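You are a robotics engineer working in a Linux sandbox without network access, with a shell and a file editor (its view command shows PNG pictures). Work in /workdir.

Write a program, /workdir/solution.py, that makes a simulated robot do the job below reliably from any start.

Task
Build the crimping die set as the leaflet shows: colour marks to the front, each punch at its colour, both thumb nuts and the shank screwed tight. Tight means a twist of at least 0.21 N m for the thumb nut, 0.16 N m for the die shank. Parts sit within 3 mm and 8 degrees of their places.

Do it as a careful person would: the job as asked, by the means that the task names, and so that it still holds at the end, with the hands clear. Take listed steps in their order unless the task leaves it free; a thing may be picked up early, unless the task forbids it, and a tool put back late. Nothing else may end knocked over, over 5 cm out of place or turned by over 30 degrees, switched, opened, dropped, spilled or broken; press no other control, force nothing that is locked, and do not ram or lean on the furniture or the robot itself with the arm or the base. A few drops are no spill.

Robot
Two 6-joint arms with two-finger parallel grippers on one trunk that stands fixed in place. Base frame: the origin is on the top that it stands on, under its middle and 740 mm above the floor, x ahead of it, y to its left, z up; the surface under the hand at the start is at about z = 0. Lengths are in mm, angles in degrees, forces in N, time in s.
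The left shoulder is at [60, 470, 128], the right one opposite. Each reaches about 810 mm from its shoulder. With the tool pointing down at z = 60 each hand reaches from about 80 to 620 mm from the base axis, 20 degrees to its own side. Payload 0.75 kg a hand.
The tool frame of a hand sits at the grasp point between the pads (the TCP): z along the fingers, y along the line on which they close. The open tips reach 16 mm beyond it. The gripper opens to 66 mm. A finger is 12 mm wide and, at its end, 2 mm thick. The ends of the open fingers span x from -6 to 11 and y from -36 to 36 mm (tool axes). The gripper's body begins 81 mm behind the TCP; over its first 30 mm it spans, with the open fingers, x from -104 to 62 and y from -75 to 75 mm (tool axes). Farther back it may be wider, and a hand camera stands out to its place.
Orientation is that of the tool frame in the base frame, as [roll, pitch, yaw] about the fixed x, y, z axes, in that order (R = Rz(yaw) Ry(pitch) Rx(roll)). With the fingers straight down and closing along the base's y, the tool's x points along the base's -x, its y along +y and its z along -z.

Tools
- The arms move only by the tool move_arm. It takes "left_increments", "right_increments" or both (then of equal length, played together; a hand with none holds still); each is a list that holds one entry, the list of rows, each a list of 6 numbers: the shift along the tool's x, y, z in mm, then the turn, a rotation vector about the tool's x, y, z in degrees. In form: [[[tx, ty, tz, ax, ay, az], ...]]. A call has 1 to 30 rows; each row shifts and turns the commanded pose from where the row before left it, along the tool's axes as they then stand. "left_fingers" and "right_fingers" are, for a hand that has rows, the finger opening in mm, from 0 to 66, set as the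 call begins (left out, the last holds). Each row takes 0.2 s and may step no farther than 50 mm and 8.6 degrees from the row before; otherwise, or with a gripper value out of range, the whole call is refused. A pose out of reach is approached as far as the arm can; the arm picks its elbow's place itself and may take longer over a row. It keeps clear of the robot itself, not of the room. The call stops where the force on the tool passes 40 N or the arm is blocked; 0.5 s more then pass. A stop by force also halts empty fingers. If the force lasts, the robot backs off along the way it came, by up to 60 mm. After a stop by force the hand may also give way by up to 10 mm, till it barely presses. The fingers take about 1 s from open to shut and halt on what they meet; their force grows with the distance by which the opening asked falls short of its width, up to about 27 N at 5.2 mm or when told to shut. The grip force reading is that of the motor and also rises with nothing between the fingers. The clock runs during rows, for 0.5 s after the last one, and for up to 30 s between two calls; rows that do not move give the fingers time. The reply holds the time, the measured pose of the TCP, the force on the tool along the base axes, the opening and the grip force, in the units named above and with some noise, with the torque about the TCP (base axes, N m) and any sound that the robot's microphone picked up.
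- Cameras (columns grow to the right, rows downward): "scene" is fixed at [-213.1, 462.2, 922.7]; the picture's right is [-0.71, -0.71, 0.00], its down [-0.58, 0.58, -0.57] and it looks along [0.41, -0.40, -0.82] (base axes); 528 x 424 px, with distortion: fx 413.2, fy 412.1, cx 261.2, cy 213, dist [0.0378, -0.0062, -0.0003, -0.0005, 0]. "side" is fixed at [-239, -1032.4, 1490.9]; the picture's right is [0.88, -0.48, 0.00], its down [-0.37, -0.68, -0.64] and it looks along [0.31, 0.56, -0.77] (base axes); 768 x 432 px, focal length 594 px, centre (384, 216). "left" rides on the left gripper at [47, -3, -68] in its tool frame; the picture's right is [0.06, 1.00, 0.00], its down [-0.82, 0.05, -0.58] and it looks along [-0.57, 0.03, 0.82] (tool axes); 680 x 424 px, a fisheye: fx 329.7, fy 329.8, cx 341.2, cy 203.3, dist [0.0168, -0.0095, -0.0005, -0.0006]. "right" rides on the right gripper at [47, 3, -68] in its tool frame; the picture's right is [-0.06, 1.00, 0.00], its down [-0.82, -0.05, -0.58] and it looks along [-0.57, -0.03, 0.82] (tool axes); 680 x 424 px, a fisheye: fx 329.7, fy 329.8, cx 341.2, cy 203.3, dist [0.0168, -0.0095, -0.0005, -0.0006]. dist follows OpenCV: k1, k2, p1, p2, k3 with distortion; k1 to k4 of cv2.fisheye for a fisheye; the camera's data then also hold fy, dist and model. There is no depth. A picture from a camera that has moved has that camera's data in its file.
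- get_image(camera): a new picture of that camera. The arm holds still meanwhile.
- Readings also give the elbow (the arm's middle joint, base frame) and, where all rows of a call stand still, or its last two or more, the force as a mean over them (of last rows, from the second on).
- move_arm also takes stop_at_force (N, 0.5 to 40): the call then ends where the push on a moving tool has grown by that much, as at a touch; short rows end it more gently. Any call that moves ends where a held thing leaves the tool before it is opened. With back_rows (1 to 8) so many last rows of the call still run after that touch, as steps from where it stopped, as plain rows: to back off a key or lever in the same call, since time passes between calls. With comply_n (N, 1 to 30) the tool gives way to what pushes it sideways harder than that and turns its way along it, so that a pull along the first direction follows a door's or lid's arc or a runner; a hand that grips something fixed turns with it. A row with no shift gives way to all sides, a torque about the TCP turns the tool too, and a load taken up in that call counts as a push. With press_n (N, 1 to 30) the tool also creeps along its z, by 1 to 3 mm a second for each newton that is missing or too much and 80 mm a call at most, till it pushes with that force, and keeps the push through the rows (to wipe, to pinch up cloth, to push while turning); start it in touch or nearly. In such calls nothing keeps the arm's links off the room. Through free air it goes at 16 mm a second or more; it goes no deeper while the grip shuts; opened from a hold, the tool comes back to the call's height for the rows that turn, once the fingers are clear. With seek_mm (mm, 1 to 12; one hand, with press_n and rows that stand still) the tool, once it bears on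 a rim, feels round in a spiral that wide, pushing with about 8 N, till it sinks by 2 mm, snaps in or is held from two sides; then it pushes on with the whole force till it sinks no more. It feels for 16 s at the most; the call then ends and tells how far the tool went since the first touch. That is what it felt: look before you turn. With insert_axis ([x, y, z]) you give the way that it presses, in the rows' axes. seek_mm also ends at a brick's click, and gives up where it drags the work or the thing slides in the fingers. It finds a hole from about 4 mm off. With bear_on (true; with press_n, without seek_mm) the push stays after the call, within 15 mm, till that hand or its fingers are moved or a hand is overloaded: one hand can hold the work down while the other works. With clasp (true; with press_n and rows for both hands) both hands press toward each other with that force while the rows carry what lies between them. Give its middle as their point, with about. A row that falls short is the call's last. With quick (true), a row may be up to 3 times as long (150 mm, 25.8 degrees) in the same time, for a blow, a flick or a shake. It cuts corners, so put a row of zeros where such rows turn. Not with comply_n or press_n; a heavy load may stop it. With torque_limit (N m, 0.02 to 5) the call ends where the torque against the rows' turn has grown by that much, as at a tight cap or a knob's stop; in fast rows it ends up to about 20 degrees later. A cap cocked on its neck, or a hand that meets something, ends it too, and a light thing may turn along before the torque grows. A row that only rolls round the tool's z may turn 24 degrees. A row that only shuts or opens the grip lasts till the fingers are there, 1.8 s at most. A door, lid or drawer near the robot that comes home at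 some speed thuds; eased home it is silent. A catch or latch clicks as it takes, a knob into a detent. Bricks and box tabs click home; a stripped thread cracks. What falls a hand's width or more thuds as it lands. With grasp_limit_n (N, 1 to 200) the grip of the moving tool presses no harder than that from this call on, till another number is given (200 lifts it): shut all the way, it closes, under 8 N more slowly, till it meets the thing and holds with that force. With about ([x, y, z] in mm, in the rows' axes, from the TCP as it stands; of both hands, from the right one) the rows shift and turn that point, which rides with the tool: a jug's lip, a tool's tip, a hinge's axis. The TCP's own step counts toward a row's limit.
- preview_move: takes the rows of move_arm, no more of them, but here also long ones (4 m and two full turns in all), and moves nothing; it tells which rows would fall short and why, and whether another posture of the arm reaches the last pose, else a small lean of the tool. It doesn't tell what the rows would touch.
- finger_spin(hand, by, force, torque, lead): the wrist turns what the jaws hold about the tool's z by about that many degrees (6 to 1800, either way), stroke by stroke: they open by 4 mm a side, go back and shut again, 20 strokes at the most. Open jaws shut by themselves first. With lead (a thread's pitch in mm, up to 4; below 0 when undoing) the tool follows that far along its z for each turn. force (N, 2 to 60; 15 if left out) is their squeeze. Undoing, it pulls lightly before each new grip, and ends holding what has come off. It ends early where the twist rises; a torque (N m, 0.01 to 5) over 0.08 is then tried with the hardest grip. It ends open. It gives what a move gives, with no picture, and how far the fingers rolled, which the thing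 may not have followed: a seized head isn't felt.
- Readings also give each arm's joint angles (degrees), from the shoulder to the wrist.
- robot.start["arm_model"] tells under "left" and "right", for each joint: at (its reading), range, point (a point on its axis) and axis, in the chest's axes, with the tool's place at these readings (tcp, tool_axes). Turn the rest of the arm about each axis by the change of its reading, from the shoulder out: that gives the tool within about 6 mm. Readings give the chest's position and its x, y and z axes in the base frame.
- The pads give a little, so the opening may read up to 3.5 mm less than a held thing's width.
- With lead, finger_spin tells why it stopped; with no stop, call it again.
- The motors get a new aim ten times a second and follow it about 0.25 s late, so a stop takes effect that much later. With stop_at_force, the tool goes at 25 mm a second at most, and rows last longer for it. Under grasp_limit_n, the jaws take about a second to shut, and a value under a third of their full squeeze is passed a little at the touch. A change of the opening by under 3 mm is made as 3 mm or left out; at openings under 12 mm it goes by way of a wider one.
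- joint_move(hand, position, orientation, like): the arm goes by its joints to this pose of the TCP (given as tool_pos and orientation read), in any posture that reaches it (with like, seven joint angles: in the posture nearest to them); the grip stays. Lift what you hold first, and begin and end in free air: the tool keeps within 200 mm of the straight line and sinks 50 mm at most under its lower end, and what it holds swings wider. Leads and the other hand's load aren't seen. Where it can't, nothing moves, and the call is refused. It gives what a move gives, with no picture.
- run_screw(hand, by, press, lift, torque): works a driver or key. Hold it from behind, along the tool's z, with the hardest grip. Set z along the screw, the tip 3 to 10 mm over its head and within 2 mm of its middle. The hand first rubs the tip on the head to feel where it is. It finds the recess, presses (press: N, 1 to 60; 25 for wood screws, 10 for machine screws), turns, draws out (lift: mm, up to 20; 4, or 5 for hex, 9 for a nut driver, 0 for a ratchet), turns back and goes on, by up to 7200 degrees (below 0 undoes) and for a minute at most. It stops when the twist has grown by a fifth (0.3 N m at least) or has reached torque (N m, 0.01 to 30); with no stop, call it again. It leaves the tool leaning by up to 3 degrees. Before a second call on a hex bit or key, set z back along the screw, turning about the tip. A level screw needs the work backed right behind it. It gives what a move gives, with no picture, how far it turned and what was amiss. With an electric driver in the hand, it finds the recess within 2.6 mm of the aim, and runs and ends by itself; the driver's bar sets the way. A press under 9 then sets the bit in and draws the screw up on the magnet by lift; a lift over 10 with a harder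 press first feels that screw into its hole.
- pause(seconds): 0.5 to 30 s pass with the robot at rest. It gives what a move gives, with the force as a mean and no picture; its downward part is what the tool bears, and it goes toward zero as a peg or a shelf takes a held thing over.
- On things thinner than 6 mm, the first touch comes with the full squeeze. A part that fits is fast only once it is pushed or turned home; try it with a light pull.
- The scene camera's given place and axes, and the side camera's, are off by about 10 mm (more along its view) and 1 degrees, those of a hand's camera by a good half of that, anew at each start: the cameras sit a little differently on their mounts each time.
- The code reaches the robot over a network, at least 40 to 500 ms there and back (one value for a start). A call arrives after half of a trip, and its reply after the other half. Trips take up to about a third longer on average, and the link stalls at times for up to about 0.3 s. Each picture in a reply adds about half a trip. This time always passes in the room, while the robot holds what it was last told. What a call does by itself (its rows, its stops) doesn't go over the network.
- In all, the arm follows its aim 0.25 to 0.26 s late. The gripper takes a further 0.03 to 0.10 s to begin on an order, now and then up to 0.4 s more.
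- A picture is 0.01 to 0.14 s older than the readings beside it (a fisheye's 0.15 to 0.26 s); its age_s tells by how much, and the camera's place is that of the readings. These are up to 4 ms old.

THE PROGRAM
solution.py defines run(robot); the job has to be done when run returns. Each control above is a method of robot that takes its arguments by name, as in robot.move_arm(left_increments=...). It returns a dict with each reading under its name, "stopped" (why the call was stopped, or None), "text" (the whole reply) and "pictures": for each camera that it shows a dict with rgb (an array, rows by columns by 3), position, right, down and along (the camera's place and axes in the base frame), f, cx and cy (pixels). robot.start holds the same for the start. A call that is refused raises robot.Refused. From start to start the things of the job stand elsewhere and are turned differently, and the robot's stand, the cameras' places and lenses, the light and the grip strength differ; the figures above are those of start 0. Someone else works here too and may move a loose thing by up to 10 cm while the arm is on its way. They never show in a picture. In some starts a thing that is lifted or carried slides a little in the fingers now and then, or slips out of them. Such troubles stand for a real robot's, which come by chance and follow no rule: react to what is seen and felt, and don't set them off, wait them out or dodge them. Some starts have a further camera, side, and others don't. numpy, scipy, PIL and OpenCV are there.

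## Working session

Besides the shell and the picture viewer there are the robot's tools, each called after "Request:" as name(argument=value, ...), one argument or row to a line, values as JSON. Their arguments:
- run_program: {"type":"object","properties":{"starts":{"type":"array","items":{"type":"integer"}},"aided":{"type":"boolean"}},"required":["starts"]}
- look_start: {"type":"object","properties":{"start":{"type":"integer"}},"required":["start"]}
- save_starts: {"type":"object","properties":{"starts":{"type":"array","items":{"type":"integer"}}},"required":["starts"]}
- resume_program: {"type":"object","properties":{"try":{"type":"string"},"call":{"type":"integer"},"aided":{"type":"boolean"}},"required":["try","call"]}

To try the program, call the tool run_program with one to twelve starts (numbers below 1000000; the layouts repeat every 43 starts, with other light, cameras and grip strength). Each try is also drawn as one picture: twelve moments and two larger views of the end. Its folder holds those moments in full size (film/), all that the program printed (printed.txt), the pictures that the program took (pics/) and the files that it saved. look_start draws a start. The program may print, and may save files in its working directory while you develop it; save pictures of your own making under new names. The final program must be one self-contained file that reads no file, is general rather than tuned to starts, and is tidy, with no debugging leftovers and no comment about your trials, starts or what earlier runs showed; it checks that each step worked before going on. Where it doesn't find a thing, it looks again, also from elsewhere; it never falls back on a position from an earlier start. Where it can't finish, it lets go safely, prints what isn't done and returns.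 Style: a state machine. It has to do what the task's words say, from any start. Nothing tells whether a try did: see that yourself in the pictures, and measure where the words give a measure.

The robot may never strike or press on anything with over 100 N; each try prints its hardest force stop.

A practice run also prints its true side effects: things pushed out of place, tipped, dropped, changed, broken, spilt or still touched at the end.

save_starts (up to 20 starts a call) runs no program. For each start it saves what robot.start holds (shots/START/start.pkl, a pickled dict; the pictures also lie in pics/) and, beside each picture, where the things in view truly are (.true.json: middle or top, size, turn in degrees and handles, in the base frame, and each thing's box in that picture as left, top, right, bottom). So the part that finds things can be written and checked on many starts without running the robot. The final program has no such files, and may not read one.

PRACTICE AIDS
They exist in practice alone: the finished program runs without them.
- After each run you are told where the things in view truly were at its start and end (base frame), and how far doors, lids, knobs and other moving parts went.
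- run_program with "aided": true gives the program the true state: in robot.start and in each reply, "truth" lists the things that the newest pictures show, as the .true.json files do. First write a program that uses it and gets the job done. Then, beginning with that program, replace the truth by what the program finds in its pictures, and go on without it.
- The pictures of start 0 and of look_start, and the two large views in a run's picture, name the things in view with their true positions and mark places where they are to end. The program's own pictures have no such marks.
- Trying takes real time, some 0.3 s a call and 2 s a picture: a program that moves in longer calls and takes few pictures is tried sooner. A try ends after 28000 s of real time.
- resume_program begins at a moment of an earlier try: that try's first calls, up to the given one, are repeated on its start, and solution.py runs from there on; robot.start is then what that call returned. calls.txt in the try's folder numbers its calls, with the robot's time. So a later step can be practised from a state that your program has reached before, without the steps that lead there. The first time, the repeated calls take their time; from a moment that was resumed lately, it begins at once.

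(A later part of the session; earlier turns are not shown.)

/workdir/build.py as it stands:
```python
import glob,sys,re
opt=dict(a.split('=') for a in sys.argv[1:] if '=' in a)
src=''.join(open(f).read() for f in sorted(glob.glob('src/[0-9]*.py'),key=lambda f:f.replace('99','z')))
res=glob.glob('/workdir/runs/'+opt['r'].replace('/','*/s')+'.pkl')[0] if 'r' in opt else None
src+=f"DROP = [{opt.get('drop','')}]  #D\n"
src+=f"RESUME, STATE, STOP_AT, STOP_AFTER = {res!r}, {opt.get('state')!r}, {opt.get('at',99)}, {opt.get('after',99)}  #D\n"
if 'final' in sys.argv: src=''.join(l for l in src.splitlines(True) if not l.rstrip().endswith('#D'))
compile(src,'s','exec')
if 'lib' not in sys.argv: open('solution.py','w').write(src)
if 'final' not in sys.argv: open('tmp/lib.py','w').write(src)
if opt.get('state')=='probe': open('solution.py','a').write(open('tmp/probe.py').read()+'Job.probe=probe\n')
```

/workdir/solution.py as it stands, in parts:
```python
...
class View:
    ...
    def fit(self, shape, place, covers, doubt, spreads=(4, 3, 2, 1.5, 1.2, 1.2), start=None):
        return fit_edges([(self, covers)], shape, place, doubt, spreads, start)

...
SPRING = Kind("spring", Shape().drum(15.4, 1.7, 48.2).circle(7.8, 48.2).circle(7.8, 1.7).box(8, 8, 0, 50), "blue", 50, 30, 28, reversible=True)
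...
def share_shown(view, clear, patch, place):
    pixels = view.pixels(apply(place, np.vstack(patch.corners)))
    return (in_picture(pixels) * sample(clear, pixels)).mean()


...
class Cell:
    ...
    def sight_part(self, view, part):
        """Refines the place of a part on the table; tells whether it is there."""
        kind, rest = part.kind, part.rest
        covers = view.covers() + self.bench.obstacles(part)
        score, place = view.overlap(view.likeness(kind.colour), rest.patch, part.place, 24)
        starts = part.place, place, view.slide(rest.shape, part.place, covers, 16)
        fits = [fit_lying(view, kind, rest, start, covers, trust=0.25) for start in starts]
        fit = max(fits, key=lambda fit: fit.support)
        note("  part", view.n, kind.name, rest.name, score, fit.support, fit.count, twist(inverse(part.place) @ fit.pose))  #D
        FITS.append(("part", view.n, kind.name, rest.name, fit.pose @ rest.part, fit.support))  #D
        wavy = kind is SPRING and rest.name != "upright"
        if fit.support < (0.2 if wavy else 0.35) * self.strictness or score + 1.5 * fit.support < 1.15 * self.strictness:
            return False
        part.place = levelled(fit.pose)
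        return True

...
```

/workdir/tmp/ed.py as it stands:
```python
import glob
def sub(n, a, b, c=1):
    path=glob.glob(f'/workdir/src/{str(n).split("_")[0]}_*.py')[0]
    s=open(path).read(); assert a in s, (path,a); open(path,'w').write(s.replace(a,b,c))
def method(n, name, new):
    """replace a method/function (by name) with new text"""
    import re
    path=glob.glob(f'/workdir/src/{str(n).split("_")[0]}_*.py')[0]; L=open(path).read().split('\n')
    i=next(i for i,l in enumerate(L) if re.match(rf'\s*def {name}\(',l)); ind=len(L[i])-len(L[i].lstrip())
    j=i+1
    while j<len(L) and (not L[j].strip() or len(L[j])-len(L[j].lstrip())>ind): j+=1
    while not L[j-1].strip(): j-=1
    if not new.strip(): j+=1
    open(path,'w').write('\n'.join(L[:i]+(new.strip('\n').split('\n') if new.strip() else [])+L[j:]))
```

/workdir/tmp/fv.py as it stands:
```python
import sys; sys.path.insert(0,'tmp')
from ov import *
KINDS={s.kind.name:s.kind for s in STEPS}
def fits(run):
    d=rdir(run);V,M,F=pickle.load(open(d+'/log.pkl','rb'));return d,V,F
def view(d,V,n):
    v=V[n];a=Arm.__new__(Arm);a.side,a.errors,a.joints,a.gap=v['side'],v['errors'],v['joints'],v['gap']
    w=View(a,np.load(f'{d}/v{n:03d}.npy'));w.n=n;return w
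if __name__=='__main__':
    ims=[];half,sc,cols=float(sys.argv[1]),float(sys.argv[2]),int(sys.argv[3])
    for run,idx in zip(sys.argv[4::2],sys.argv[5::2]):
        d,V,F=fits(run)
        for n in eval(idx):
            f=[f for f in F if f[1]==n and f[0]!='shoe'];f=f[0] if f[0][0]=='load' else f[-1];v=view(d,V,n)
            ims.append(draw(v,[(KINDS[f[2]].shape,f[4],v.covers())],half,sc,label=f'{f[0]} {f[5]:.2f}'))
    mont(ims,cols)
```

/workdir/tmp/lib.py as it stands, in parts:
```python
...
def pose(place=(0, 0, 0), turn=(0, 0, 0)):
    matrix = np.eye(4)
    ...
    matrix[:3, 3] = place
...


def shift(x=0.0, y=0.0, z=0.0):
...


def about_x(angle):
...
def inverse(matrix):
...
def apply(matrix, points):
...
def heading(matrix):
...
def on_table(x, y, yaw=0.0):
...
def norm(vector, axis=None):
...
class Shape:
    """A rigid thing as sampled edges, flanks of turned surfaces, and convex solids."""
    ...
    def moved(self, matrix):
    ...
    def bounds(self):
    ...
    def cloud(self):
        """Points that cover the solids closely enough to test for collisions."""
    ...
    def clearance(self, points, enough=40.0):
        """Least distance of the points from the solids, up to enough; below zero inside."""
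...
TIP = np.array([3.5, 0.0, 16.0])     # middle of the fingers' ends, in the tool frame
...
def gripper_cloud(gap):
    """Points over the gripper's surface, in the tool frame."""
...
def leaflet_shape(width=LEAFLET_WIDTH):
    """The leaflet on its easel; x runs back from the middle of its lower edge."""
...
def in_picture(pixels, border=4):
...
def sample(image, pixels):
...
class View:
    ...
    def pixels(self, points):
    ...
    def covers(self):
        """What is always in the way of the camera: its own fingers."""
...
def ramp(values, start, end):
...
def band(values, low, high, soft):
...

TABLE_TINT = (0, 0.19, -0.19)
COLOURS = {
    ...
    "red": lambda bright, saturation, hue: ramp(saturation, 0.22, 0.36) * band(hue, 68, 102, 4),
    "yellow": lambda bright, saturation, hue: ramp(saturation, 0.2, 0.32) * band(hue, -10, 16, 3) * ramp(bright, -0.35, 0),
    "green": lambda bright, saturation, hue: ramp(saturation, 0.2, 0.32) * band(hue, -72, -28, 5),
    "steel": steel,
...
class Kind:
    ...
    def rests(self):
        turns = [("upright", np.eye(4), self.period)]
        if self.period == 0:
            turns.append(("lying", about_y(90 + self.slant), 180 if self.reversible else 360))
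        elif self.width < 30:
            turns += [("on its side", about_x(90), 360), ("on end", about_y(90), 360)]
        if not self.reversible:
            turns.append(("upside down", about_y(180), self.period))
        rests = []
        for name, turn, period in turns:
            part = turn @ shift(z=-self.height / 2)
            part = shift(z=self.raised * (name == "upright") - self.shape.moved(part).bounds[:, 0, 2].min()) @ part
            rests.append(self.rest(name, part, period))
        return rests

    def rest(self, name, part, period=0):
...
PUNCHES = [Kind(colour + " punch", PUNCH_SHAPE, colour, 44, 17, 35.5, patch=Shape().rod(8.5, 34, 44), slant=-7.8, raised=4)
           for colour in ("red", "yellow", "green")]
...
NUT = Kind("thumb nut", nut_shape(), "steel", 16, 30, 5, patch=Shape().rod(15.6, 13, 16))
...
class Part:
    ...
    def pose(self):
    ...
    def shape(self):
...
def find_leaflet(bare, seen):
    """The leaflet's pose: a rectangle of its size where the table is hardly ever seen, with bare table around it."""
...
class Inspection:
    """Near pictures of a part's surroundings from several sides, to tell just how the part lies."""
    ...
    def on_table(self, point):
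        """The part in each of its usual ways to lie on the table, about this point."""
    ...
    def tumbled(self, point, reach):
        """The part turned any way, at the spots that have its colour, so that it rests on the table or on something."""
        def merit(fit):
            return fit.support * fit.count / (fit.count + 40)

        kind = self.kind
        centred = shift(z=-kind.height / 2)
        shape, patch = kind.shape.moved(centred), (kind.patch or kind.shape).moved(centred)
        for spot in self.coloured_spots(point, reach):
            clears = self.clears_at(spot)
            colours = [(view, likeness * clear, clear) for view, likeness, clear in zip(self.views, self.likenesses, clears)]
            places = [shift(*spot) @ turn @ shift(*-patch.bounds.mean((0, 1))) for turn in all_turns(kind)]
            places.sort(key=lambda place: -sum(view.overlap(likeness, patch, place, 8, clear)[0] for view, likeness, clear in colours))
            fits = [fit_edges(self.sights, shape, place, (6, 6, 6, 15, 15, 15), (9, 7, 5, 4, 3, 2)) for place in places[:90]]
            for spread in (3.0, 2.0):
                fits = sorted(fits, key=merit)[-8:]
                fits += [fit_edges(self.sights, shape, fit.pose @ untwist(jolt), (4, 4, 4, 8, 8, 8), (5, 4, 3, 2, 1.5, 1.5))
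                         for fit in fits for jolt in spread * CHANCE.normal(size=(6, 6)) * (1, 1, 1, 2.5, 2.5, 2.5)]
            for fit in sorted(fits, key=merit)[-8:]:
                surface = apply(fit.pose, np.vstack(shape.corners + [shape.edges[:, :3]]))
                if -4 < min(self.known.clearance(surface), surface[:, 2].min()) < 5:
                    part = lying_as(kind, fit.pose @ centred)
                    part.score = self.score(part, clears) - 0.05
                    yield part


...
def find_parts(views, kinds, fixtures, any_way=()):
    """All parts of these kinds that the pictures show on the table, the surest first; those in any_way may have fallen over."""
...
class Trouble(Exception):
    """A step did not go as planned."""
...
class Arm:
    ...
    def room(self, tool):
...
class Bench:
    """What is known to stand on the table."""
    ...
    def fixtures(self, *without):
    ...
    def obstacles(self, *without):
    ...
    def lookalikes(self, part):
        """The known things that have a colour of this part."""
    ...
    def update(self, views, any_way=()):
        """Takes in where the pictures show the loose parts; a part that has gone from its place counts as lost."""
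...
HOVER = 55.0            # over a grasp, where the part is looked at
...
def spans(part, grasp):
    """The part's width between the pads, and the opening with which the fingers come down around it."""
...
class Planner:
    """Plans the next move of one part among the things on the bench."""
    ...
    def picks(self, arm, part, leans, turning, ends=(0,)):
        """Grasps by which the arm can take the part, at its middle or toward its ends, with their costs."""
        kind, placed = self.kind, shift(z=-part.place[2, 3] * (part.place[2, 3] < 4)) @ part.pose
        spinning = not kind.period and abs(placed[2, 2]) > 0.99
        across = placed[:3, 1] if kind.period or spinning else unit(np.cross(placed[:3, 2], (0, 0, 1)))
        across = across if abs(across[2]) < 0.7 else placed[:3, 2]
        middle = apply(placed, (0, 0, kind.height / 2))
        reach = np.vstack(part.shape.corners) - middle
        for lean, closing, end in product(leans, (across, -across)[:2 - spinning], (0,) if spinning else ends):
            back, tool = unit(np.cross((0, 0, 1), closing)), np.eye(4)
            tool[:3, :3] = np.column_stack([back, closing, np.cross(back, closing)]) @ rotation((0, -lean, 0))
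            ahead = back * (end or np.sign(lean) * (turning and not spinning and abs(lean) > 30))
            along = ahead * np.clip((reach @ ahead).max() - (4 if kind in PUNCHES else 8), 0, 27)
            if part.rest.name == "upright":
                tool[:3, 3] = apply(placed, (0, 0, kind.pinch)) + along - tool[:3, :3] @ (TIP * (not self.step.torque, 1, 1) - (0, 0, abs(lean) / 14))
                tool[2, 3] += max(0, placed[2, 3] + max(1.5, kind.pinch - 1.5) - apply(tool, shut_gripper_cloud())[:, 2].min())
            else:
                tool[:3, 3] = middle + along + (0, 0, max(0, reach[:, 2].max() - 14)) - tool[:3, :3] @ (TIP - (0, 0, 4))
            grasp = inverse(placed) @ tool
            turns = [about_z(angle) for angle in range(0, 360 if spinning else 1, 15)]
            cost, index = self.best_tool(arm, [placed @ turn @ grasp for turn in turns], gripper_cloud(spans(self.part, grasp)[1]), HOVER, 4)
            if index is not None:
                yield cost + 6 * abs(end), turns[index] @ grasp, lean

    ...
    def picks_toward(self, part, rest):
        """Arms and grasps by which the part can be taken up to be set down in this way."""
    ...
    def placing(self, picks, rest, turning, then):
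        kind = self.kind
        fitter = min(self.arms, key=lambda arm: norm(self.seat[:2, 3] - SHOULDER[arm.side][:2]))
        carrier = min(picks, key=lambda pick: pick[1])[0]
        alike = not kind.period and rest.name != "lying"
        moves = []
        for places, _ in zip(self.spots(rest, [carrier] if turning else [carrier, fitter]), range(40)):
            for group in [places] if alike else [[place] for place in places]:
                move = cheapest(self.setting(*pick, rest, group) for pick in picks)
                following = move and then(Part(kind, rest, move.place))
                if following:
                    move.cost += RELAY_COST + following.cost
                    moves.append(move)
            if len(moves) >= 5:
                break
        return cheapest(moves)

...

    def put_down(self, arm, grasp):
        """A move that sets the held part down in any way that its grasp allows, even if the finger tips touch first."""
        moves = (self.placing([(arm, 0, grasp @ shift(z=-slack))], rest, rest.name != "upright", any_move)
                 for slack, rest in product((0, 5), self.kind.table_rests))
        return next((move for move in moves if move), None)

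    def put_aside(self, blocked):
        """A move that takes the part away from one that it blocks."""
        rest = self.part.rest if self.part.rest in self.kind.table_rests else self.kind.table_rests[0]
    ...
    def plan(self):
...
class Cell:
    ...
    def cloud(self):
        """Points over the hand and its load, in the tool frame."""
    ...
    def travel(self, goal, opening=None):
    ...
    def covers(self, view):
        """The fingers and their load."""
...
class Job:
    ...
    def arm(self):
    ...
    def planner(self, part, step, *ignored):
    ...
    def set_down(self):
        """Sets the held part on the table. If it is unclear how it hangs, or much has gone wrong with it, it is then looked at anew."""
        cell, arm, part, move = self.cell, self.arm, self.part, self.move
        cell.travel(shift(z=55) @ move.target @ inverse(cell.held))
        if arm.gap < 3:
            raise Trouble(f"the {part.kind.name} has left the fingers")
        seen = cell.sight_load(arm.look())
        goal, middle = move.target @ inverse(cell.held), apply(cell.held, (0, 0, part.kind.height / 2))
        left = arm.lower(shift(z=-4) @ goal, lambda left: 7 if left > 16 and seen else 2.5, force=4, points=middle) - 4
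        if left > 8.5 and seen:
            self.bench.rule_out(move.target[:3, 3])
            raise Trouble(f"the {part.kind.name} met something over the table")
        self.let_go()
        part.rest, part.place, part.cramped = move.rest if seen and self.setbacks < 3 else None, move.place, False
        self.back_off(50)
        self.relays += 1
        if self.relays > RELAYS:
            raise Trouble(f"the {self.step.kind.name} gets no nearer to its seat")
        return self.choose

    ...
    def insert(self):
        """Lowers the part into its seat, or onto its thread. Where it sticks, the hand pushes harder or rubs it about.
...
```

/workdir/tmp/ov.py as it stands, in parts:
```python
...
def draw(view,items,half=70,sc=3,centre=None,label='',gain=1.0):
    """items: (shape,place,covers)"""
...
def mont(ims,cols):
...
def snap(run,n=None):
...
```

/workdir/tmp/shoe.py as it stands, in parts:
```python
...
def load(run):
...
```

View /workdir/tmp/a.png

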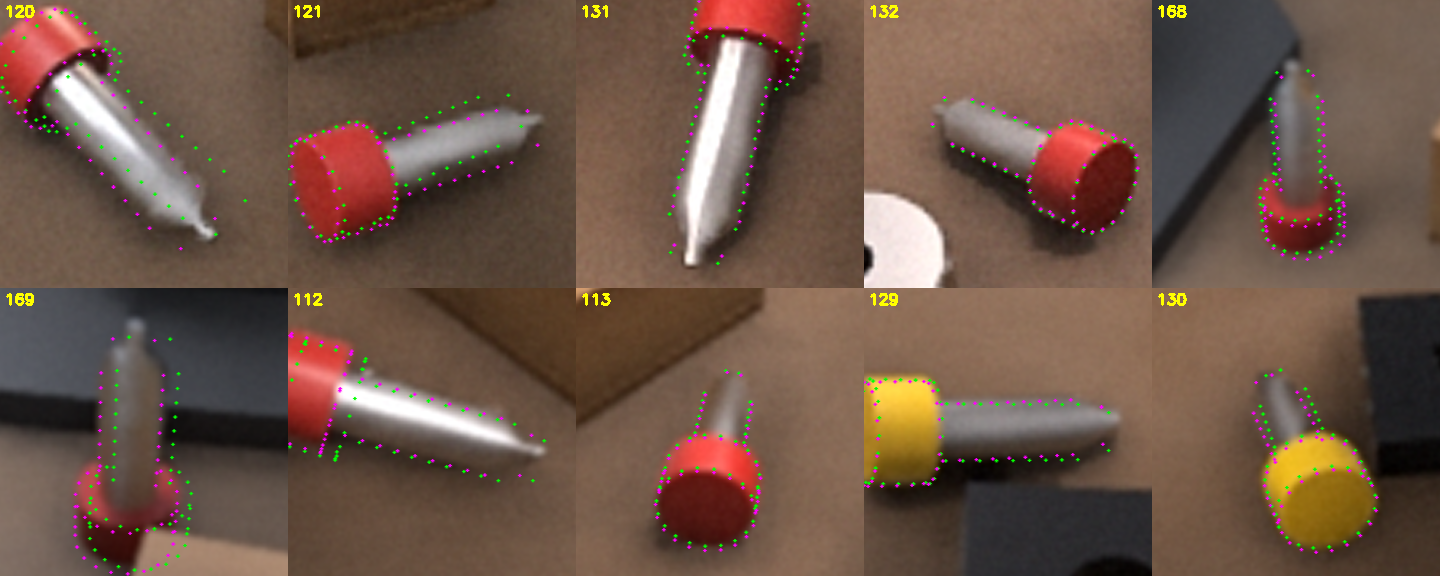

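```bash
cd /workdir && sed -i "s/^d,V,F=fits('059_start54').*/d,V,F=fits('059_start54');job=snap('059_start54',1047);v=view(d,V,161);ims.append(draw(v,[(PUNCHES[2].shape,v.tool@job.cell.held,v.covers())],100,1.4));print(job.cell.held,inverse(job.move.grasp))/" tmp/t92.py && python tmp/t92.py | tail -9
```

```text
158 427 [1.] [('upside down', 0.16)] [0.08, 0.83, 13.9]
4.096947035149292 [('red punch', -5), ('yellow punch', 154), ('green punch', 19), ('top plate', 200), ('thumb nut', 200), ('thumb nut', 124), ('shank', 200), ('rack', 4)] 25.465775551337146
[[-0.86 -0.01 -0.51 26.36]
 [-0.    1.   -0.01  0.44]
 [ 0.51 -0.01 -0.86 45.04]
 [ 0.    0.    0.    1.  ]] [[-0.53 -0.   -0.85 39.51]
 [-0.    1.   -0.    0.  ]
 [ 0.85 -0.   -0.53 31.3 ]
 [ 0.    0.    0.    1.  ]]
```

View /workdir/tmp/a.png

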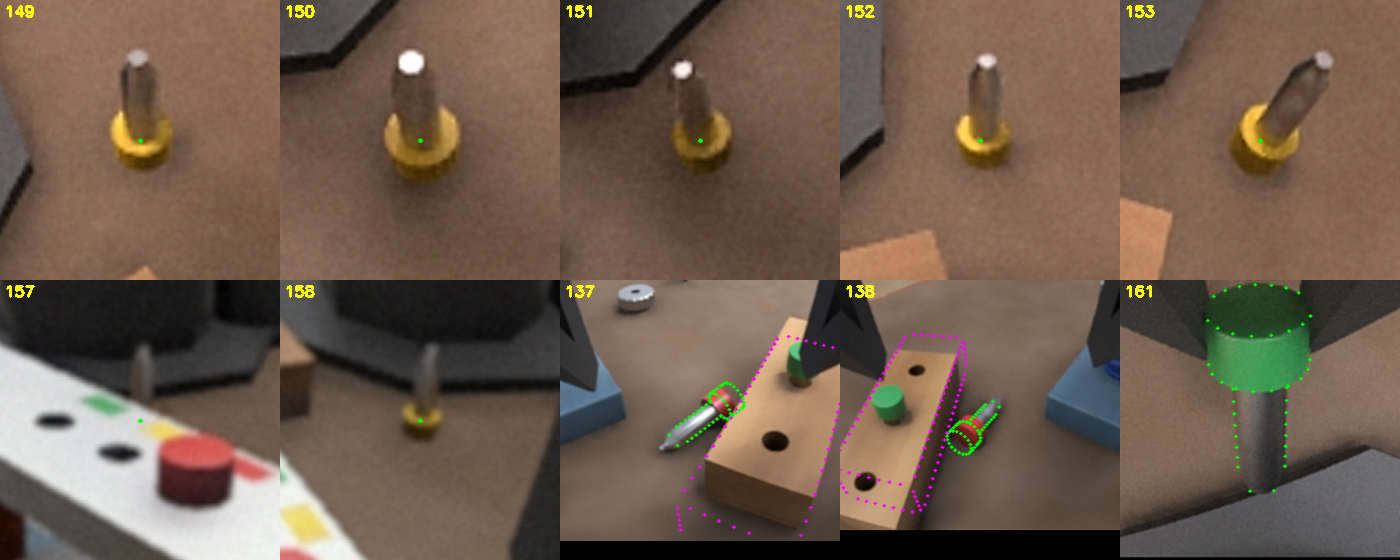

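```bash
cd /workdir && cat > tmp/t93.py <<'E'
import sys,time,os; sys.path.insert(0,'tmp')
from fv import *
np.set_printoptions(precision=2,suppress=True)
d,V,F=fits('059_start55');p=np.array([110,-338,5.]);k=PUNCHES[1]
for n in (149,150,151,152,153,158):
    v=view(d,V,n);b,s,h=v.tint;x,y=v.pixels(p[None])[0].astype(int);w=np.s_[y-18:y+18,x-18:x+18];m=s[w]>0.55
    print(n,m.sum(),*[np.percentile(t[w][m],(10,50,90)) for t in (b,s,h)])
# brass for comparison
job=snap('059_start55',sorted(int(f.split('/s')[-1][:-4]) for f in glob.glob(d+'/s[0-9]*.pkl'))[1])
for q in job.bench.loose:
    if q.kind.colour=='brass':
        for n in range(8,16):
            v=view(d,V,n);b,s,h=v.tint;px=v.pixels(apply(q.pose,[(0,0,8)]))
            if in_picture(px,20)[0] and sample(v.open_pixels,px)[0]:
                x,y=px[0].astype(int);w=np.s_[y-18:y+18,x-18:x+18];m=s[w]>0.55
                if m.sum()>50: print(q.kind.name,n,m.sum(),*[np.percentile(t[w][m],(10,50,90)) for t in (b,s,h)]);break
# the cramped punch
job=snap('059_start57',-3);part=next(q for q in job.bench.parts if q.kind is PUNCHES[0]);part.cramped=True;job.refused.clear()
P=job.planner(part,job.step);print(apply(inverse(job.bench.shoe),part.place[:3,3]),heading(inverse(job.bench.shoe)@part.place))
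orig=Planner.best_tool
def bt(self,arm,tools,cloud,hover,least):
    t=tools[0];pts=apply(t,cloud)
    if min(arm.room(t),arm.room(shift(z=hover)@t))>1 and pts[:,2].min()>1:
        sp=[(min(s.clearance(pts[cloud[:,2]<limit]+(0,0,z),18) for z,limit in ((0,-3),(12,20),(30,20),(hover,20))),s.clearance(pts,5)) for s in (job.bench.fixtures(),sum((q.shape for q in job.bench.loose if q is not part),Shape()))]
        if min(sp[0][0],sp[1][0])>-3: print(arm.side,t[:3,2],apply(inverse(part.pose)@t,TIP)[2].round(),np.ravel(sp).round(1))
    return orig(self,arm,tools,cloud,hover,least)
Planner.best_tool=bt
print(len(P.picks_toward(part,part.rest)))
E
python tmp/t93.py
```

```text
149 354 [-0.54 -0.06  0.5 ] [0.6  0.91 1.36] [10.14 12.71 20.48]
150 446 [-0.73 -0.28  0.18] [0.59 0.81 1.3 ] [11.64 15.37 20.09]
151 326 [-0.79 -0.3   0.19] [0.63 0.9  1.33] [11.41 14.45 20.29]
152 267 [-0.54 -0.1   0.54] [0.6  0.89 1.43] [ 9.96 13.68 20.55]
153 386 [-0.65 -0.15  0.39] [0.65 1.   1.45] [ 9.77 12.36 19.54]
158 123 [-0.87 -0.17  0.2 ] [0.62 0.82 1.12] [13.39 15.47 22.23]
strip guide 13 515 [-0.41 -0.01  0.13] [0.66 0.91 1.1 ] [13.65 15.56 22.37]
strip guide 8 433 [-0.62  0.44  0.66] [0.62 0.9  1.22] [11.44 13.54 20.92]
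guide bush 8 354 [-0.82  0.07  0.28] [0.66 1.02 1.87] [13.83 16.57 24.08]
guide bush 8 192 [-0.84 -0.54  0.19] [0.68 1.38 1.8 ] [13.55 16.35 21.19]
[138.15  83.31   1.37] 96.11369014746256
right [-0. -0. -1.] 3.0 [7.8 5.  3.3 3.3]
right [-0. -0. -1.] 3.0 [8.8 5.  2.  2. ]
right [-0.06  0.2  -0.98] 3.0 [9.7 5.  1.  1. ]
right [ 0.06 -0.2  -0.98] 22.0 [11.7  5.  -0.7 -0.7]
right [ 0.06 -0.2  -0.98] 4.0 [5.1 5.  3.6 3.6]
right [ 0.06 -0.2  -0.98] 22.0 [ 8.   5.  -1.5 -1.5]
right [ 0.06 -0.2  -0.98] 4.0 [3.1 3.1 4.9 4.9]
right [-0.06  0.2  -0.98] 3.0 [ 9.4  5.  -0.  -0. ]
right [ 0.11 -0.39 -0.91] 23.0 [-2.1 -2.1  0.6  0.6]
0
```

```bash
cd /workdir/tmp && cp lib.py lib_prev.py && cat > e.py <<'E'
from ed import *
sub('3b','''    "yellow": lambda bright, saturation, hue: ramp(saturation, 0.2, 0.32) * band(hue, -10, 16, 3) * ramp(bright, -0.35, 0),
''','''    "yellow": yellow,
''')
sub('3b','''TABLE_TINT =''','''def yellow(bright, saturation, hue):
    lit = ramp(saturation, 0.2, 0.32) * band(hue, -10, 16, 3) * ramp(bright, -0.35, 0)
    return np.maximum(lit, ramp(saturation, 0.5, 0.65) * band(hue, 0, 21, 3))


TABLE_TINT =''')
sub(7,'gripper_cloud(spans(self.part, grasp)[1]), HOVER, 4)','gripper_cloud(spans(self.part, grasp)[1]), HOVER, 2 if part.cramped else 4)')
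method(7,'put_down','''
    def put_down(self, arm, grasp):
        """A move that sets the held part down in any way that its grasp allows, even if the finger tips touch first; or else as it hangs."""
        hanging = self.kind.resting("askew", pose(turn=(inverse(grasp @ about_x(180))[:3, :3])))
        options = [*product((0, 5), self.kind.table_rests), (0, hanging), (5, hanging)]
        moves = (self.placing([(arm, 0, grasp @ shift(z=-slack))], rest, rest.name != "upright", any_move) for slack, rest in options)
        return next((move for move in moves if move), None)
''')
sub(7,'pose(turn=(inverse(grasp @ about_x(180))[:3, :3]))','inverse(grasp @ about_x(180))')
sub(7,'''        kind = self.kind
        spin = about_z''','''        kind = self.kind
        if rest.name == "askew":
            return [rest.part]
        spin = about_z''')
sub(4,'''        rests = []
        for name, turn, period in turns:
            part = turn @ shift(z=-self.height / 2)
            part = shift(z=self.raised * (name == "upright") - self.shape.moved(part).bounds[:, 0, 2].min()) @ part
            rests.append(self.rest(name, part, period))
        return rests
''','''        return [self.resting(*turn) for turn in turns]

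    def resting(self, name, turned, period=0):
        """The rest in which the part, turned like this, touches the table."""
        part = shift(*-apply(turned, (0, 0, self.height / 2))) @ turned
        return self.rest(name, shift(z=self.raised * (name == "upright") - self.shape.moved(part).bounds[:, 0, 2].min()) @ part, period)
''')
sub(9,'''        part.rest, part.place, part.cramped = move.rest if seen and self.setbacks < 3 else None, move.place, False
''','''        sure = seen and self.setbacks < 3 and move.rest.name != "askew"
        part.rest, part.place, part.cramped = move.rest if sure else None, move.place, False
''')
sub(9,'''        cell.travel(shift(z=55) @ move.target @ inverse(cell.held))
''','''        hover = shift(z=HOVER) @ move.target @ inverse(cell.held)
        if arm.room(hover) < -1:
            raise Trouble(f"the {part.kind.name} has tipped too far in the fingers to be set down as planned")
        cell.travel(hover)
''')
sub(7,'alike = not kind.period and rest.name != "lying"','alike = not kind.period and rest.name in ("upright", "upside down")')
E
python e.py; cd ..; python build.py lib; grep -n "def moved" -A14 src/2_shapes.py; cat > tmp/t94.py <<'E'
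import sys,time,os; sys.path.insert(0,'tmp')
from fv import *
np.set_printoptions(precision=2,suppress=True)
d,V,F=fits('059_start55');job=snap('059_start55',920);p=np.array([110,-338,6.]);k=PUNCHES[1]
for n in range(149,154):
    v=view(d,V,n);print(n,[(q.kind.name,q.rest.name,round(float(q.score),2),q.place[:2,3].round()) for q in find_parts([v],[k],job.bench.fixtures(),[k])])
part=next(q for q in job.bench.parts if q.kind is k)
ins=Inspection(k,[view(d,V,n) for n in (150,153)],job.bench.obstacles(part),job.bench.lookalikes(part));print([(o.rest.name,round(float(o.score),2)) for o in sorted(ins.on_table(p),key=lambda o:-o.score)[:8]])
job=snap('059_start57',-3);part=next(q for q in job.bench.parts if q.kind is PUNCHES[0]);part.cramped=True;job.refused.clear()
m=job.planner(part,job.step).plan();print(m and (m.cost,m.rest.name,apply(m.grasp,TIP)))
job=snap('059_start54',1049);m=job.planner(job.part,job.step).put_down(job.arm,inverse(job.cell.held));print(m and (m.cost,m.rest.name,m.target,m.target@inverse(job.cell.held)))
E
python tmp/t94.py
```

```text
67:    def moved(self, matrix):
68-        result, turn = Shape(), matrix[:3, :3].T
69-        result.edges = np.c_[apply(matrix, self.edges[:, :3]), self.edges[:, 3:] @ turn]
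70-        result.flanks = np.c_[apply(matrix, self.flanks[:, :3]), self.flanks[:, 3:6] @ turn, self.flanks[:, 6:]]
71-        normals = self.planes[..., :3] @ turn
72-        result.planes = np.dstack([normals, self.planes[..., 3] - normals @ matrix[:3, 3]])
73-        result.corners = [apply(matrix, corners) for corners in self.corners]
74-        return result
75-
76-    def __add__(self, other):
77-        result = Shape()
78-        result.edges = np.vstack([self.edges, other.edges])
79-        result.flanks = np.vstack([self.flanks, other.flanks])
80-        result.planes = np.concatenate([self.planes, other.planes])
81-        result.corners = self.corners + other.corners
149 [('yellow punch', 'upside down', 0.62, array([ 109., -337.]))]
150 [('yellow punch', 'upside down', 0.56, array([ 110., -337.]))]
151 [('yellow punch', 'upside down', 0.58, array([ 109., -338.]))]
152 [('yellow punch', 'upside down', 0.59, array([ 108., -337.]))]
153 [('yellow punch', 'upside down', 0.63, array([ 109., -337.]))]
[('upside down', 0.66), ('upside down', 0.66), ('upright', 0.12), ('upright', 0.11)]
(np.float64(17.49943843927909), 'lying', array([ 1.54, -0.  ,  4.39]))
(np.float64(40.00336602303272), 'askew', array([[  0.43,  -0.86,   0.27, 188.16],
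       [  0.74,   0.51,   0.44, -97.59],
       [ -0.51,   0.01,   0.86,   1.02],
       [  0.  ,   0.  ,   0.  ,   1.  ]]), array([[ -0.5 ,  -0.87,  -0.  , 201.72],
       [ -0.87,   0.5 ,  -0.  , -74.99],
       [ -0.  ,   0.  ,  -1.  ,  46.06],
       [  0.  ,   0.  ,   0.  ,   1.  ]]))
```

```bash
cd /workdir && cat > tmp/t95.py <<'E'
# surveys: what is found with the present code, against the truth
import sys,time,os; sys.path.insert(0,'tmp')
from fv import *
np.set_printoptions(precision=0,suppress=True)
N={'anvil':'anvil','strip guide':'strip guide','stop post':'stop post','die spring':'spring','guide bush':'guide bush','punch plate':'punch plate','wire punch':'red punch','sleeve punch':'yellow punch','trim punch':'green punch','top plate':'top plate','thumb nut':'thumb nut'}
runs=[f[9:-4] for f in sorted(glob.glob('tmp/bare_*.npz'))]+['059_start59']
for run in runs[int(sys.argv[1])::2]:
    d,V,F=fits(run);job=snap(run,sorted(int(f.split('/s')[-1][:-4]) for f in glob.glob(d+'/s[0-9]*.pkl'))[1])
    views=[view(d,V,n) for n in range(16)]
    for v in views: v.arm.errors=next(a.errors for a in job.cell.arms if a.side==v.arm.side)
    b=Bench();b.shoe=job.bench.shoe
    if os.path.exists(f'tmp/bare_{run}.npz'): z=np.load(f'tmp/bare_{run}.npz');b.bare=z['bare'];b.leaflet=leaflet_shape().moved(find_leaflet(z['bare'],z['seen']))
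    else: b.bare,b.leaflet=job.bench.bare,job.bench.leaflet
    fp=find_parts(views,list(dict.fromkeys(p.kind for p in b.parts)),b.fixtures())
    b.update(views)
    bad=[(x['name'],x['centre']) for x in V[0]['truth'] or [] if x['name'] in N and not any(p.kind.name==N[x['name']] and norm(p.place[:2,3]-x['centre'][:2])<16 for p in b.loose)]
    print(run,len(b.loose),'missing',[p.kind.name for p in b.parts if p.rest is None],'bad',bad,'yellow',[round(float(p.score),2) for p in fp if p.kind is PUNCHES[1]],'brass',[round(float(p.score),2) for p in fp if p.kind.colour=='brass'],flush=True)
E
(OMP_NUM_THREADS=1 python tmp/t95.py 0 > tmp/o0.txt 2>&1 & OMP_NUM_THREADS=1 python tmp/t95.py 1 > tmp/o1.txt 2>&1; wait); cat tmp/o0.txt tmp/o1.txt
```

```text
054_start15 18 missing [] bad [] yellow [0.81, 0.38, 0.37, 0.32, 0.31] brass [0.84, 0.8, 0.78, 0.78]
054_start30 18 missing [] bad [] yellow [0.71, 0.36, 0.34, 0.32, 0.32, 0.3] brass [0.74, 0.7, 0.69, 0.68]
054_start6 18 missing [] bad [] yellow [0.8, 0.42, 0.36, 0.34, 0.33, 0.33, 0.33, 0.32, 0.32, 0.31] brass [0.79, 0.78, 0.78, 0.67]
055_start44 18 missing [] bad [] yellow [0.83, 0.41, 0.38, 0.38, 0.37, 0.35, 0.34] brass [0.74, 0.71, 0.71, 0.63]
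055_start46 18 missing [] bad [] yellow [0.87, 0.39, 0.37, 0.35, 0.32, 0.31] brass [0.84, 0.8, 0.79, 0.79]
055_start48 18 missing [] bad [] yellow [0.92, 0.46, 0.35, 0.32, 0.31] brass [0.79, 0.74, 0.74, 0.69]
057_start49 18 missing [] bad [] yellow [0.82, 0.45, 0.4, 0.39, 0.35, 0.33] brass [0.76, 0.75, 0.71, 0.65]
057_start51 18 missing [] bad [] yellow [0.81, 0.37, 0.36, 0.35, 0.34, 0.33, 0.3] brass [0.77, 0.76, 0.76, 0.57]
057_start53 18 missing [] bad [] yellow [0.87, 0.41, 0.4, 0.38, 0.37, 0.33, 0.33, 0.3] brass [0.8, 0.79, 0.78, 0.75]
058_start55 18 missing [] bad [] yellow [0.93, 0.35, 0.35, 0.32, 0.31, 0.31] brass [0.77, 0.75, 0.75, 0.74]
058_start57 17 missing ['rack'] bad [] yellow [0.89, 0.45, 0.41, 0.31] brass [0.76, 0.76, 0.75, 0.75]
059_start59 18 missing [] bad [] yellow [0.89, 0.36, 0.35, 0.32, 0.31, 0.31, 0.3] brass [0.81, 0.79, 0.77, 0.76]
054_start29 18 missing [] bad [] yellow [0.9, 0.36, 0.35, 0.33, 0.31, 0.31] brass [0.84, 0.81, 0.79, 0.76]
054_start43 18 missing [] bad [] yellow [0.86, 0.43, 0.35, 0.34, 0.32, 0.3] brass [0.83, 0.81, 0.81, 0.77]
054_start8 18 missing [] bad [] yellow [0.82, 0.34, 0.33, 0.33] brass [0.81, 0.8, 0.76, 0.69]
055_start45 18 missing [] bad [] yellow [0.85, 0.4, 0.33, 0.32, 0.32, 0.3] brass [0.82, 0.78, 0.73, 0.72]
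055_start47 18 missing [] bad [] yellow [0.86, 0.46, 0.42, 0.35, 0.34, 0.33] brass [0.83, 0.79, 0.73, 0.73]
055_start6 18 missing [] bad [] yellow [0.83, 0.4, 0.39, 0.35, 0.35, 0.33, 0.31, 0.3] brass [0.79, 0.78, 0.75, 0.66]
057_start50 18 missing [] bad [] yellow [0.84, 0.35, 0.34, 0.34, 0.33, 0.31, 0.31, 0.31] brass [0.84, 0.73, 0.72, 0.72]
057_start52 18 missing [] bad [] yellow [0.85, 0.43, 0.36, 0.31] brass [0.75, 0.75, 0.72, 0.68]
058_start54 18 missing [] bad [] yellow [0.83, 0.38, 0.35, 0.32, 0.31] brass [0.85, 0.78, 0.76, 0.72]
058_start56 18 missing [] bad [] yellow [0.89, 0.36, 0.35, 0.34, 0.32, 0.31] brass [0.86, 0.83, 0.78, 0.78]
058_start58 18 missing [] bad [] yellow [0.82, 0.36, 0.34, 0.31, 0.3, 0.3] brass [0.77, 0.73, 0.72, 0.71]
```

```bash
cd /workdir && cp -r src tmp/src_060 && python build.py r=059_start55/920 at=13 drop=112
```

```text
(no output)
```

Request:
resume_program(
  try="059_start55",
  call=920,
  aided=true,
)

```text
start 55: the program ran to its end; ended at 1512 s after 86 calls; force stops 0; side effects: none; picture: runs/060_start55/film.png
truly, at the start (base frame, mm): die shoe middle [216.0, -154.0, 63.0], turned -75.0 degrees; anvil middle [17.0, -100.0, 12.0], turned 40.0 degrees; strip guide middle [265.0, 196.0, 10.0], turned 59.0 degrees; stop post middle [314.0, 345.0, 20.0], turned 180.0 degrees; die spring middle [275.0, 110.0, 25.0], turned 24.0 degrees; guide bush middle [350.0, 229.0, 14.0], turned -15.0 degrees; strip guide middle [181.0, 155.0, 10.0], turned 174.0 degrees; stop post middle [120.0, 260.0, 20.0], turned -141.0 degrees; die spring middle [208.0, 216.0, 25.0], turned -88.0 degrees; guide bush middle [111.0, 209.0, 14.0], turned 57.0 degrees; punch plate middle [370.0, 19.0, 6.0], turned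 90.0 degrees; wire punch middle [198.0, -451.0, 26.0], turned -78.0 degrees; sleeve punch middle [181.0, -368.0, 26.0], turned -78.0 degrees; trim punch middle [189.0, -410.0, 26.0], turned -78.0 degrees; top plate middle [345.0, -237.0, 11.0], turned -97.0 degrees; thumb nut middle [260.0, -313.0, 8.0], turned -85.0 degrees
truly, at the end (base frame, mm): die shoe middle [216.0, -154.0, 63.0], turned -75.0 degrees; anvil middle [216.0, -154.0, 34.0], turned 106.0 degrees; strip guide middle [179.0, -164.0, 32.0], turned 105.0 degrees; stop post middle [203.0, -108.0, 42.0], turned 122.0 degrees; die spring middle [196.0, -81.0, 47.0], turned 14.0 degrees; guide bush middle [196.0, -80.0, 86.0], turned -37.0 degrees; strip guide middle [252.0, -144.0, 32.0], turned 106.0 degrees; stop post middle [229.0, -200.0, 42.0], turned 131.0 degrees; die spring middle [235.0, -227.0, 47.0], turned -108.0 degrees; guide bush middle [236.0, -227.0, 86.0], turned 15.0 degrees; punch plate middle [216.0, -152.0, 83.0], turned -75.0 degrees; wire punch middle [210.0, -129.0, 77.0], turned -135.0 degrees; sleeve punch middle [107.0, -335.0, 22.0], turned -158.0 degrees; trim punch middle [190.0, -410.0, 26.0], turned -80.0 degrees; top plate middle [345.0, -237.0, 11.0], turned -97.0 degrees; thumb nut middle [260.0, -313.0, 8.0], turned -85.0 degrees
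approach: the yellow punch is not where it was
approach: the yellow punch is not where it was
approach: the yellow punch is not where it was
approach: the yellow punch is not where it was
approach: the yellow punch is not where it was
approach: the yellow punch is not where it was
approach: the yellow punch is not where it was
Not done: yellow punch, green punch, top plate, thumb nut, thumb nut, shank
```

```bash
cd /workdir && python build.py r=059_start57/812 at=13 drop=111,112
```

```text
(no output)
```

Request:
resume_program(
  try="059_start57",
  call=812,
  aided=true,
)

```text
start 57: the program ran to its end; ended at 1544 s after 333 calls; force stops 0; side effects: none; picture: runs/061_start57/film.png
truly, at the start (base frame, mm): die shoe middle [292.0, -154.0, 63.0], turned -170.0 degrees; anvil middle [438.0, 194.0, 12.0], turned -167.0 degrees; strip guide middle [418.0, 340.0, 10.0], turned -156.0 degrees; stop post middle [151.0, 210.0, 20.0], turned 34.0 degrees; die spring middle [538.0, 280.0, 25.0], turned 164.0 degrees; guide bush middle [254.0, 338.0, 14.0], turned 88.0 degrees; strip guide middle [172.0, -13.0, 10.0], turned 20.0 degrees; stop post middle [209.0, 123.0, 20.0], turned -170.0 degrees; die spring middle [206.0, 222.0, 25.0], turned -95.0 degrees; guide bush middle [288.0, 117.0, 14.0], turned 58.0 degrees; punch plate middle [396.0, 34.0, 6.0], turned -98.0 degrees; wire punch middle [178.0, -339.0, 26.0], turned -52.0 degrees; sleeve punch middle [359.0, -326.0, 22.0], turned 33.0 degrees; trim punch middle [152.0, -306.0, 26.0], turned -52.0 degrees; top plate middle [454.0, -220.0, 11.0], turned -90.0 degrees; thumb nut middle [323.0, -265.0, 8.0], turned 160.0 degrees
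truly, at the end (base frame, mm): die shoe middle [292.0, -154.0, 63.0], turned -170.0 degrees; anvil middle [292.0, -155.0, 34.0], turned 10.0 degrees; strip guide middle [286.0, -117.0, 32.0], turned 10.0 degrees; stop post middle [245.0, -163.0, 42.0], turned 101.0 degrees; die spring middle [218.0, -167.0, 47.0], turned 55.0 degrees; guide bush middle [367.0, -142.0, 86.0], turned 6.0 degrees; strip guide middle [299.0, -192.0, 32.0], turned 10.0 degrees; stop post middle [339.0, -146.0, 42.0], turned 125.0 degrees; die spring middle [367.0, -141.0, 47.0], turned -171.0 degrees; guide bush middle [218.0, -167.0, 86.0], turned 37.0 degrees; punch plate middle [293.0, -154.0, 83.0], turned -171.0 degrees; wire punch middle [317.0, -151.0, 77.0], turned 60.0 degrees; sleeve punch middle [294.0, -154.0, 77.0], turned -14.0 degrees; trim punch middle [269.0, -158.0, 77.0], turned 119.0 degrees; top plate middle [454.0, -220.0, 11.0], turned -90.0 degrees; thumb nut middle [323.0, -265.0, 8.0], turned 160.0 degrees
lift: DROP yellow punch
lift: DROP green punch
Not done: top plate, thumb nut, thumb nut, shank
```

```bash
cd /workdir && python build.py r=059_start54/1047 drop=114,115,116
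```

```text
(no output)
```

Request:
resume_program(
  try="059_start54",
  call=1047,
  aided=true,
)

```text
start 54: the program ran to its end; ended at 2290 s after 480 calls; force stops 0; side effects: none; picture: runs/062_start54/film.png
truly, at the start (base frame, mm): die shoe middle [312.0, -67.0, 63.0], turned 87.0 degrees; anvil middle [325.0, 254.0, 12.0], turned 136.0 degrees; strip guide middle [133.0, -49.0, 10.0], turned 21.0 degrees; stop post middle [366.0, 157.0, 20.0], turned 16.0 degrees; die spring middle [548.0, 144.0, 25.0], turned -124.0 degrees; guide bush middle [349.0, 371.0, 14.0], turned 117.0 degrees; strip guide middle [315.0, 191.0, 10.0], turned -8.0 degrees; stop post middle [210.0, -117.0, 20.0], turned 54.0 degrees; die spring middle [407.0, 231.0, 25.0], turned -180.0 degrees; guide bush middle [79.0, 289.0, 14.0], turned -136.0 degrees; punch plate middle [419.0, 96.0, 6.0], turned -92.0 degrees; wire punch middle [283.0, -384.0, 26.0], turned -83.0 degrees; sleeve punch middle [273.0, -301.0, 26.0], turned -82.0 degrees; trim punch middle [278.0, -342.0, 26.0], turned -82.0 degrees; top plate middle [432.0, -230.0, 11.0], turned -77.0 degrees; thumb nut middle [240.0, -225.0, 8.0], turned -36.0 degrees
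truly, at the end (base frame, mm): die shoe middle [313.0, -66.0, 63.0], turned 87.0 degrees; anvil middle [313.0, -67.0, 34.0], turned -93.0 degrees; strip guide middle [275.0, -64.0, 32.0], turned 86.0 degrees; stop post middle [310.0, -114.0, 42.0], turned -35.0 degrees; die spring middle [309.0, -143.0, 47.0], turned -95.0 degrees; guide bush middle [317.0, 9.0, 86.0], turned 86.0 degrees; strip guide middle [350.0, -69.0, 32.0], turned 87.0 degrees; stop post middle [315.0, -18.0, 42.0], turned 68.0 degrees; die spring middle [317.0, 10.0, 47.0], turned 120.0 degrees; guide bush middle [308.0, -143.0, 86.0], turned -152.0 degrees; punch plate middle [314.0, -68.0, 83.0], turned 86.0 degrees; wire punch middle [312.0, -92.0, 77.0], turned -128.0 degrees; sleeve punch middle [313.0, -68.0, 77.0], turned -162.0 degrees; trim punch middle [316.0, -44.0, 77.0], turned 25.0 degrees; top plate middle [313.0, -66.0, 110.0], turned -93.0 degrees; thumb nut middle [273.0, -263.0, 16.0], turned 45.0 degrees
set_down: the green punch has tipped too far in the fingers to be set down as planned
insert: the green punch sticks 1 mm beside its seat and 33 mm over it
lift: DROP thumb nut
lift: DROP thumb nut
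choose: no way to move the thumb nut
choose: no way to move the thumb nut
choose: no way to move the thumb nut
choose: no way to move the thumb nut
choose: no way to move the thumb nut
choose: no way to move the thumb nut
choose: no way to move the thumb nut
choose: no way to move the thumb nut
Not done: thumb nut, shank
```

```bash
cd /workdir; cut -c1-200 runs/060_start55/notes.txt | head -24; echo; tac runs/062_start54/notes.txt | sed '/DROP thumb/q' | tac | cut -c1-220 | head -16; cat > tmp/t96.py <<'E'
import sys,time; sys.path.insert(0,'tmp')
from fv import *
np.set_printoptions(precision=1,suppress=True)
ims=[]
d,V,F=fits('060_start55')
for f in [f for f in F if f[0]=='part'][:3]:
    v=view(d,V,f[1]);ims.append(draw(v,[(PUNCHES[1].shape,f[4],v.covers())],80,2.2,label='%.2f'%f[5]))
d,V,F=fits('062_start54');job=snap('062_start54',-3);part=next(q for q in job.bench.loose if q.kind is NUT)
print(part.rest.name,part.place[:3,3],heading(part.place),part.pose[:3,2],[(q.kind.name,q.rest.name,q.place[:2,3],round(q.shape.clearance(part.shape.cloud,200))) for q in job.bench.loose])
for n in (len(V)-2,len(V)-1):
    v=view(d,V,n);ims.append(draw(v,[(NUT.shape,part.pose,Shape()),(job.bench.obstacles(part),np.eye(4),Shape())],176,1))
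mont(ims,5)
E
python tmp/t96.py
```

```text
== search t=1285 calls=920
found yellow punch upside down 0.59 [ 108.5 -336.5   -0.5] -0.00
identify yellow punch [1, 2] [('upside down', 0.55), ('upright', 0.02)]
== choose t=1304 calls=928
plan yellow punch upside down [ 109.5 -337.4] right 55.73 lying [  86.9 -165.     8.5] [105.9   5.3 140.4 -60.   45.6 -52. ]
== approach t=1304 calls=928
  part 3 yellow punch upside down 0.00 0.00 0 [0. 0. 0. 0. 0. 0.]
TROUBLE the yellow punch is not where it was
== recover t=1316 calls=931
== choose t=1318 calls=932
== search t=1318 calls=932
found yellow punch upside down 0.40 [ 110.  -337.6    0.8] -0.00
identify yellow punch [5, 6] [('upside down', 0.55), ('upright', 0.03)]
== choose t=1335 calls=940
plan yellow punch upside down [ 110.4 -336.9] right 55.30 lying [  86.9 -165.     8.5] [106.    5.3 140.4 -59.9  45.7 -51.9]
== approach t=1335 calls=940
  part 7 yellow punch upside down 0.00 0.00 0 [0. 0. 0. 0. 0. 0.]
TROUBLE the yellow punch is not where it was
== recover t=1346 calls=943
== choose t=1348 calls=944
== search t=1348 calls=944
found yellow punch upside down 0.46 [ 109.5 -337.9   -0.1] -0.00
identify yellow punch [9, 10] [('upside down', 0.63), ('upright', 0.02)]
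== choose t=1365 calls=952

TROUBLE DROP thumb nut
== recover t=1785 calls=1326
LOST thumb nut [ 252.3 -230.5   96.4] [-170.8   53.3   96.4]
== choose t=1787 calls=1327
== search t=1787 calls=1327
found thumb nut lying 0.42 [ 278.7 -256.6   -0.1] -41.54
identify thumb nut [43, 44] [('lying', 0.22), ('lying', 0.18), ('askew', 0.18), ('lying', 0.17), ('lying', 0.16), ('askew', 0.16), ('askew', 0.16)]
on shoe thumb nut [49, 50, 51, 52, 53] [('upright', 0.17, array([-74.9,   0.2, 121.1]), array([-0.,  0.,  1.])), ('upright', 0.15, array([-74.8,   1. , 118. ]), array([ 0., -0.,  1.])), ('upright', 0.14, array([-76.2,  -
found thumb nut upright 0.50 [ 403.1 -512.9    0. ] -0.00
identify thumb nut [55, 56] []
found thumb nut lying 0.46 [ 261.6 -264.6    0.1] 156.94
identify thumb nut [60, 61] [('lying', 0.36), ('askew', 0.29), ('lying', 0.26), ('lying', 0.21), ('askew', 0.2), ('lying', 0.18), ('upright', 0.16)]
== choose t=1959 calls=1371
plan thumb nut upright [ 401.3 -482.4] right 0.55 None [ 310.2 -138.5  109. ] [53.7 12.9 92.3 -3.  75.6 -3. ]
== approach t=1959 calls=1371
  part 62 thumb nut upright 0.77 0.81 47 [ 0.4  0.6  0.8  0.3 -0.  -0.1]
lying [ 272.  -262.4    0.2] -47.89952229144909 [ 0.7 -0.7 -0. ] [('thumb nut', 'lying', array([ 272. , -262.4]), -5), ('shank', 'upright', array([ 381.1, -501. ]), 200), ('rack', 'upright', array([ 283.3, -337.9]), 0)]
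```

View /workdir/tmp/a.png

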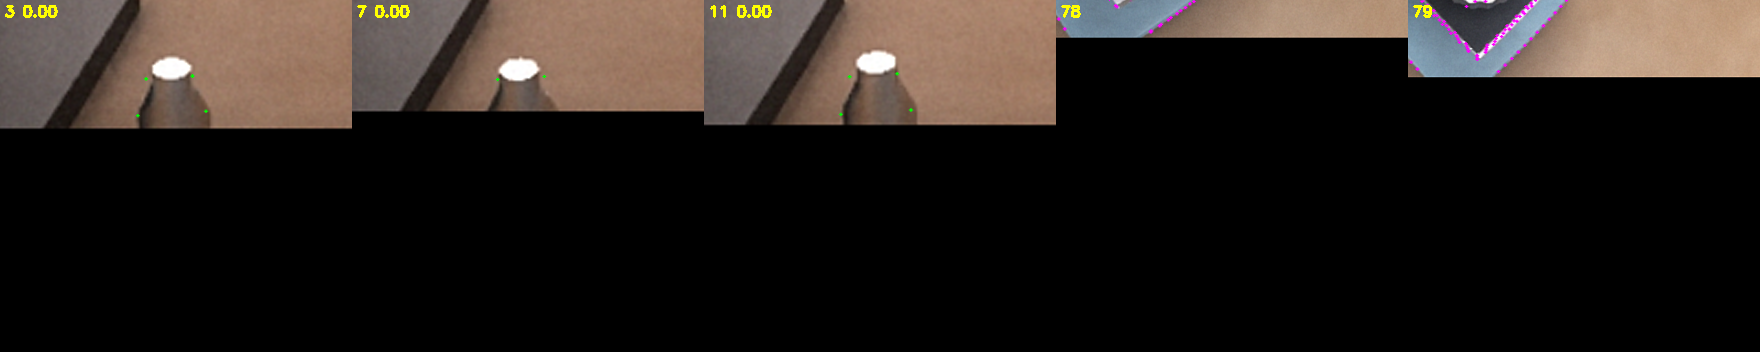

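```bash
cd /workdir/tmp && cat > e.py <<'E'
from ed import *
sub(8,'''        wavy = kind is SPRING and rest.name != "upright"
''','''        if kind in PUNCHES and share_shown(view, view.open_pixels, rest.patch, part.place) < 0.6:     # the head is out of the picture
            if fit.count < 20:
                return True
            score = max(score, 0.6)
        wavy = kind is SPRING and rest.name != "upright"
''')
E
python e.py; cd ..; python build.py lib; python - <<'E'
import sys; sys.path.insert(0,'/workdir/tmp')
from fv import *
# in ordinary picks from the rack the head has to count as shown
S=[]
for run in ('059_start58','059_start59','058_start56','055_start44','055_start46'):
    d,V,F=fits(run)
    for f in F:
        if f[0]=='part' and 'punch' in f[2] and 'plate' not in f[2]:
            v=view(d,V,f[1]);k=KINDS[f[2]];S.append((f[3][:3],round(float(share_shown(v,v.open_pixels,k.patch,f[4])),1)))
print(len(S),[s for s in S if s[1]<0.9])
E
python build.py final && grep -c "#D" solution.py; grep -n "note(\|pickle\|DROP\|truth" solution.py; wc -l solution.py; cp -r src tmp/src_063
```

```text
70 []
0
2583 solution.py
```

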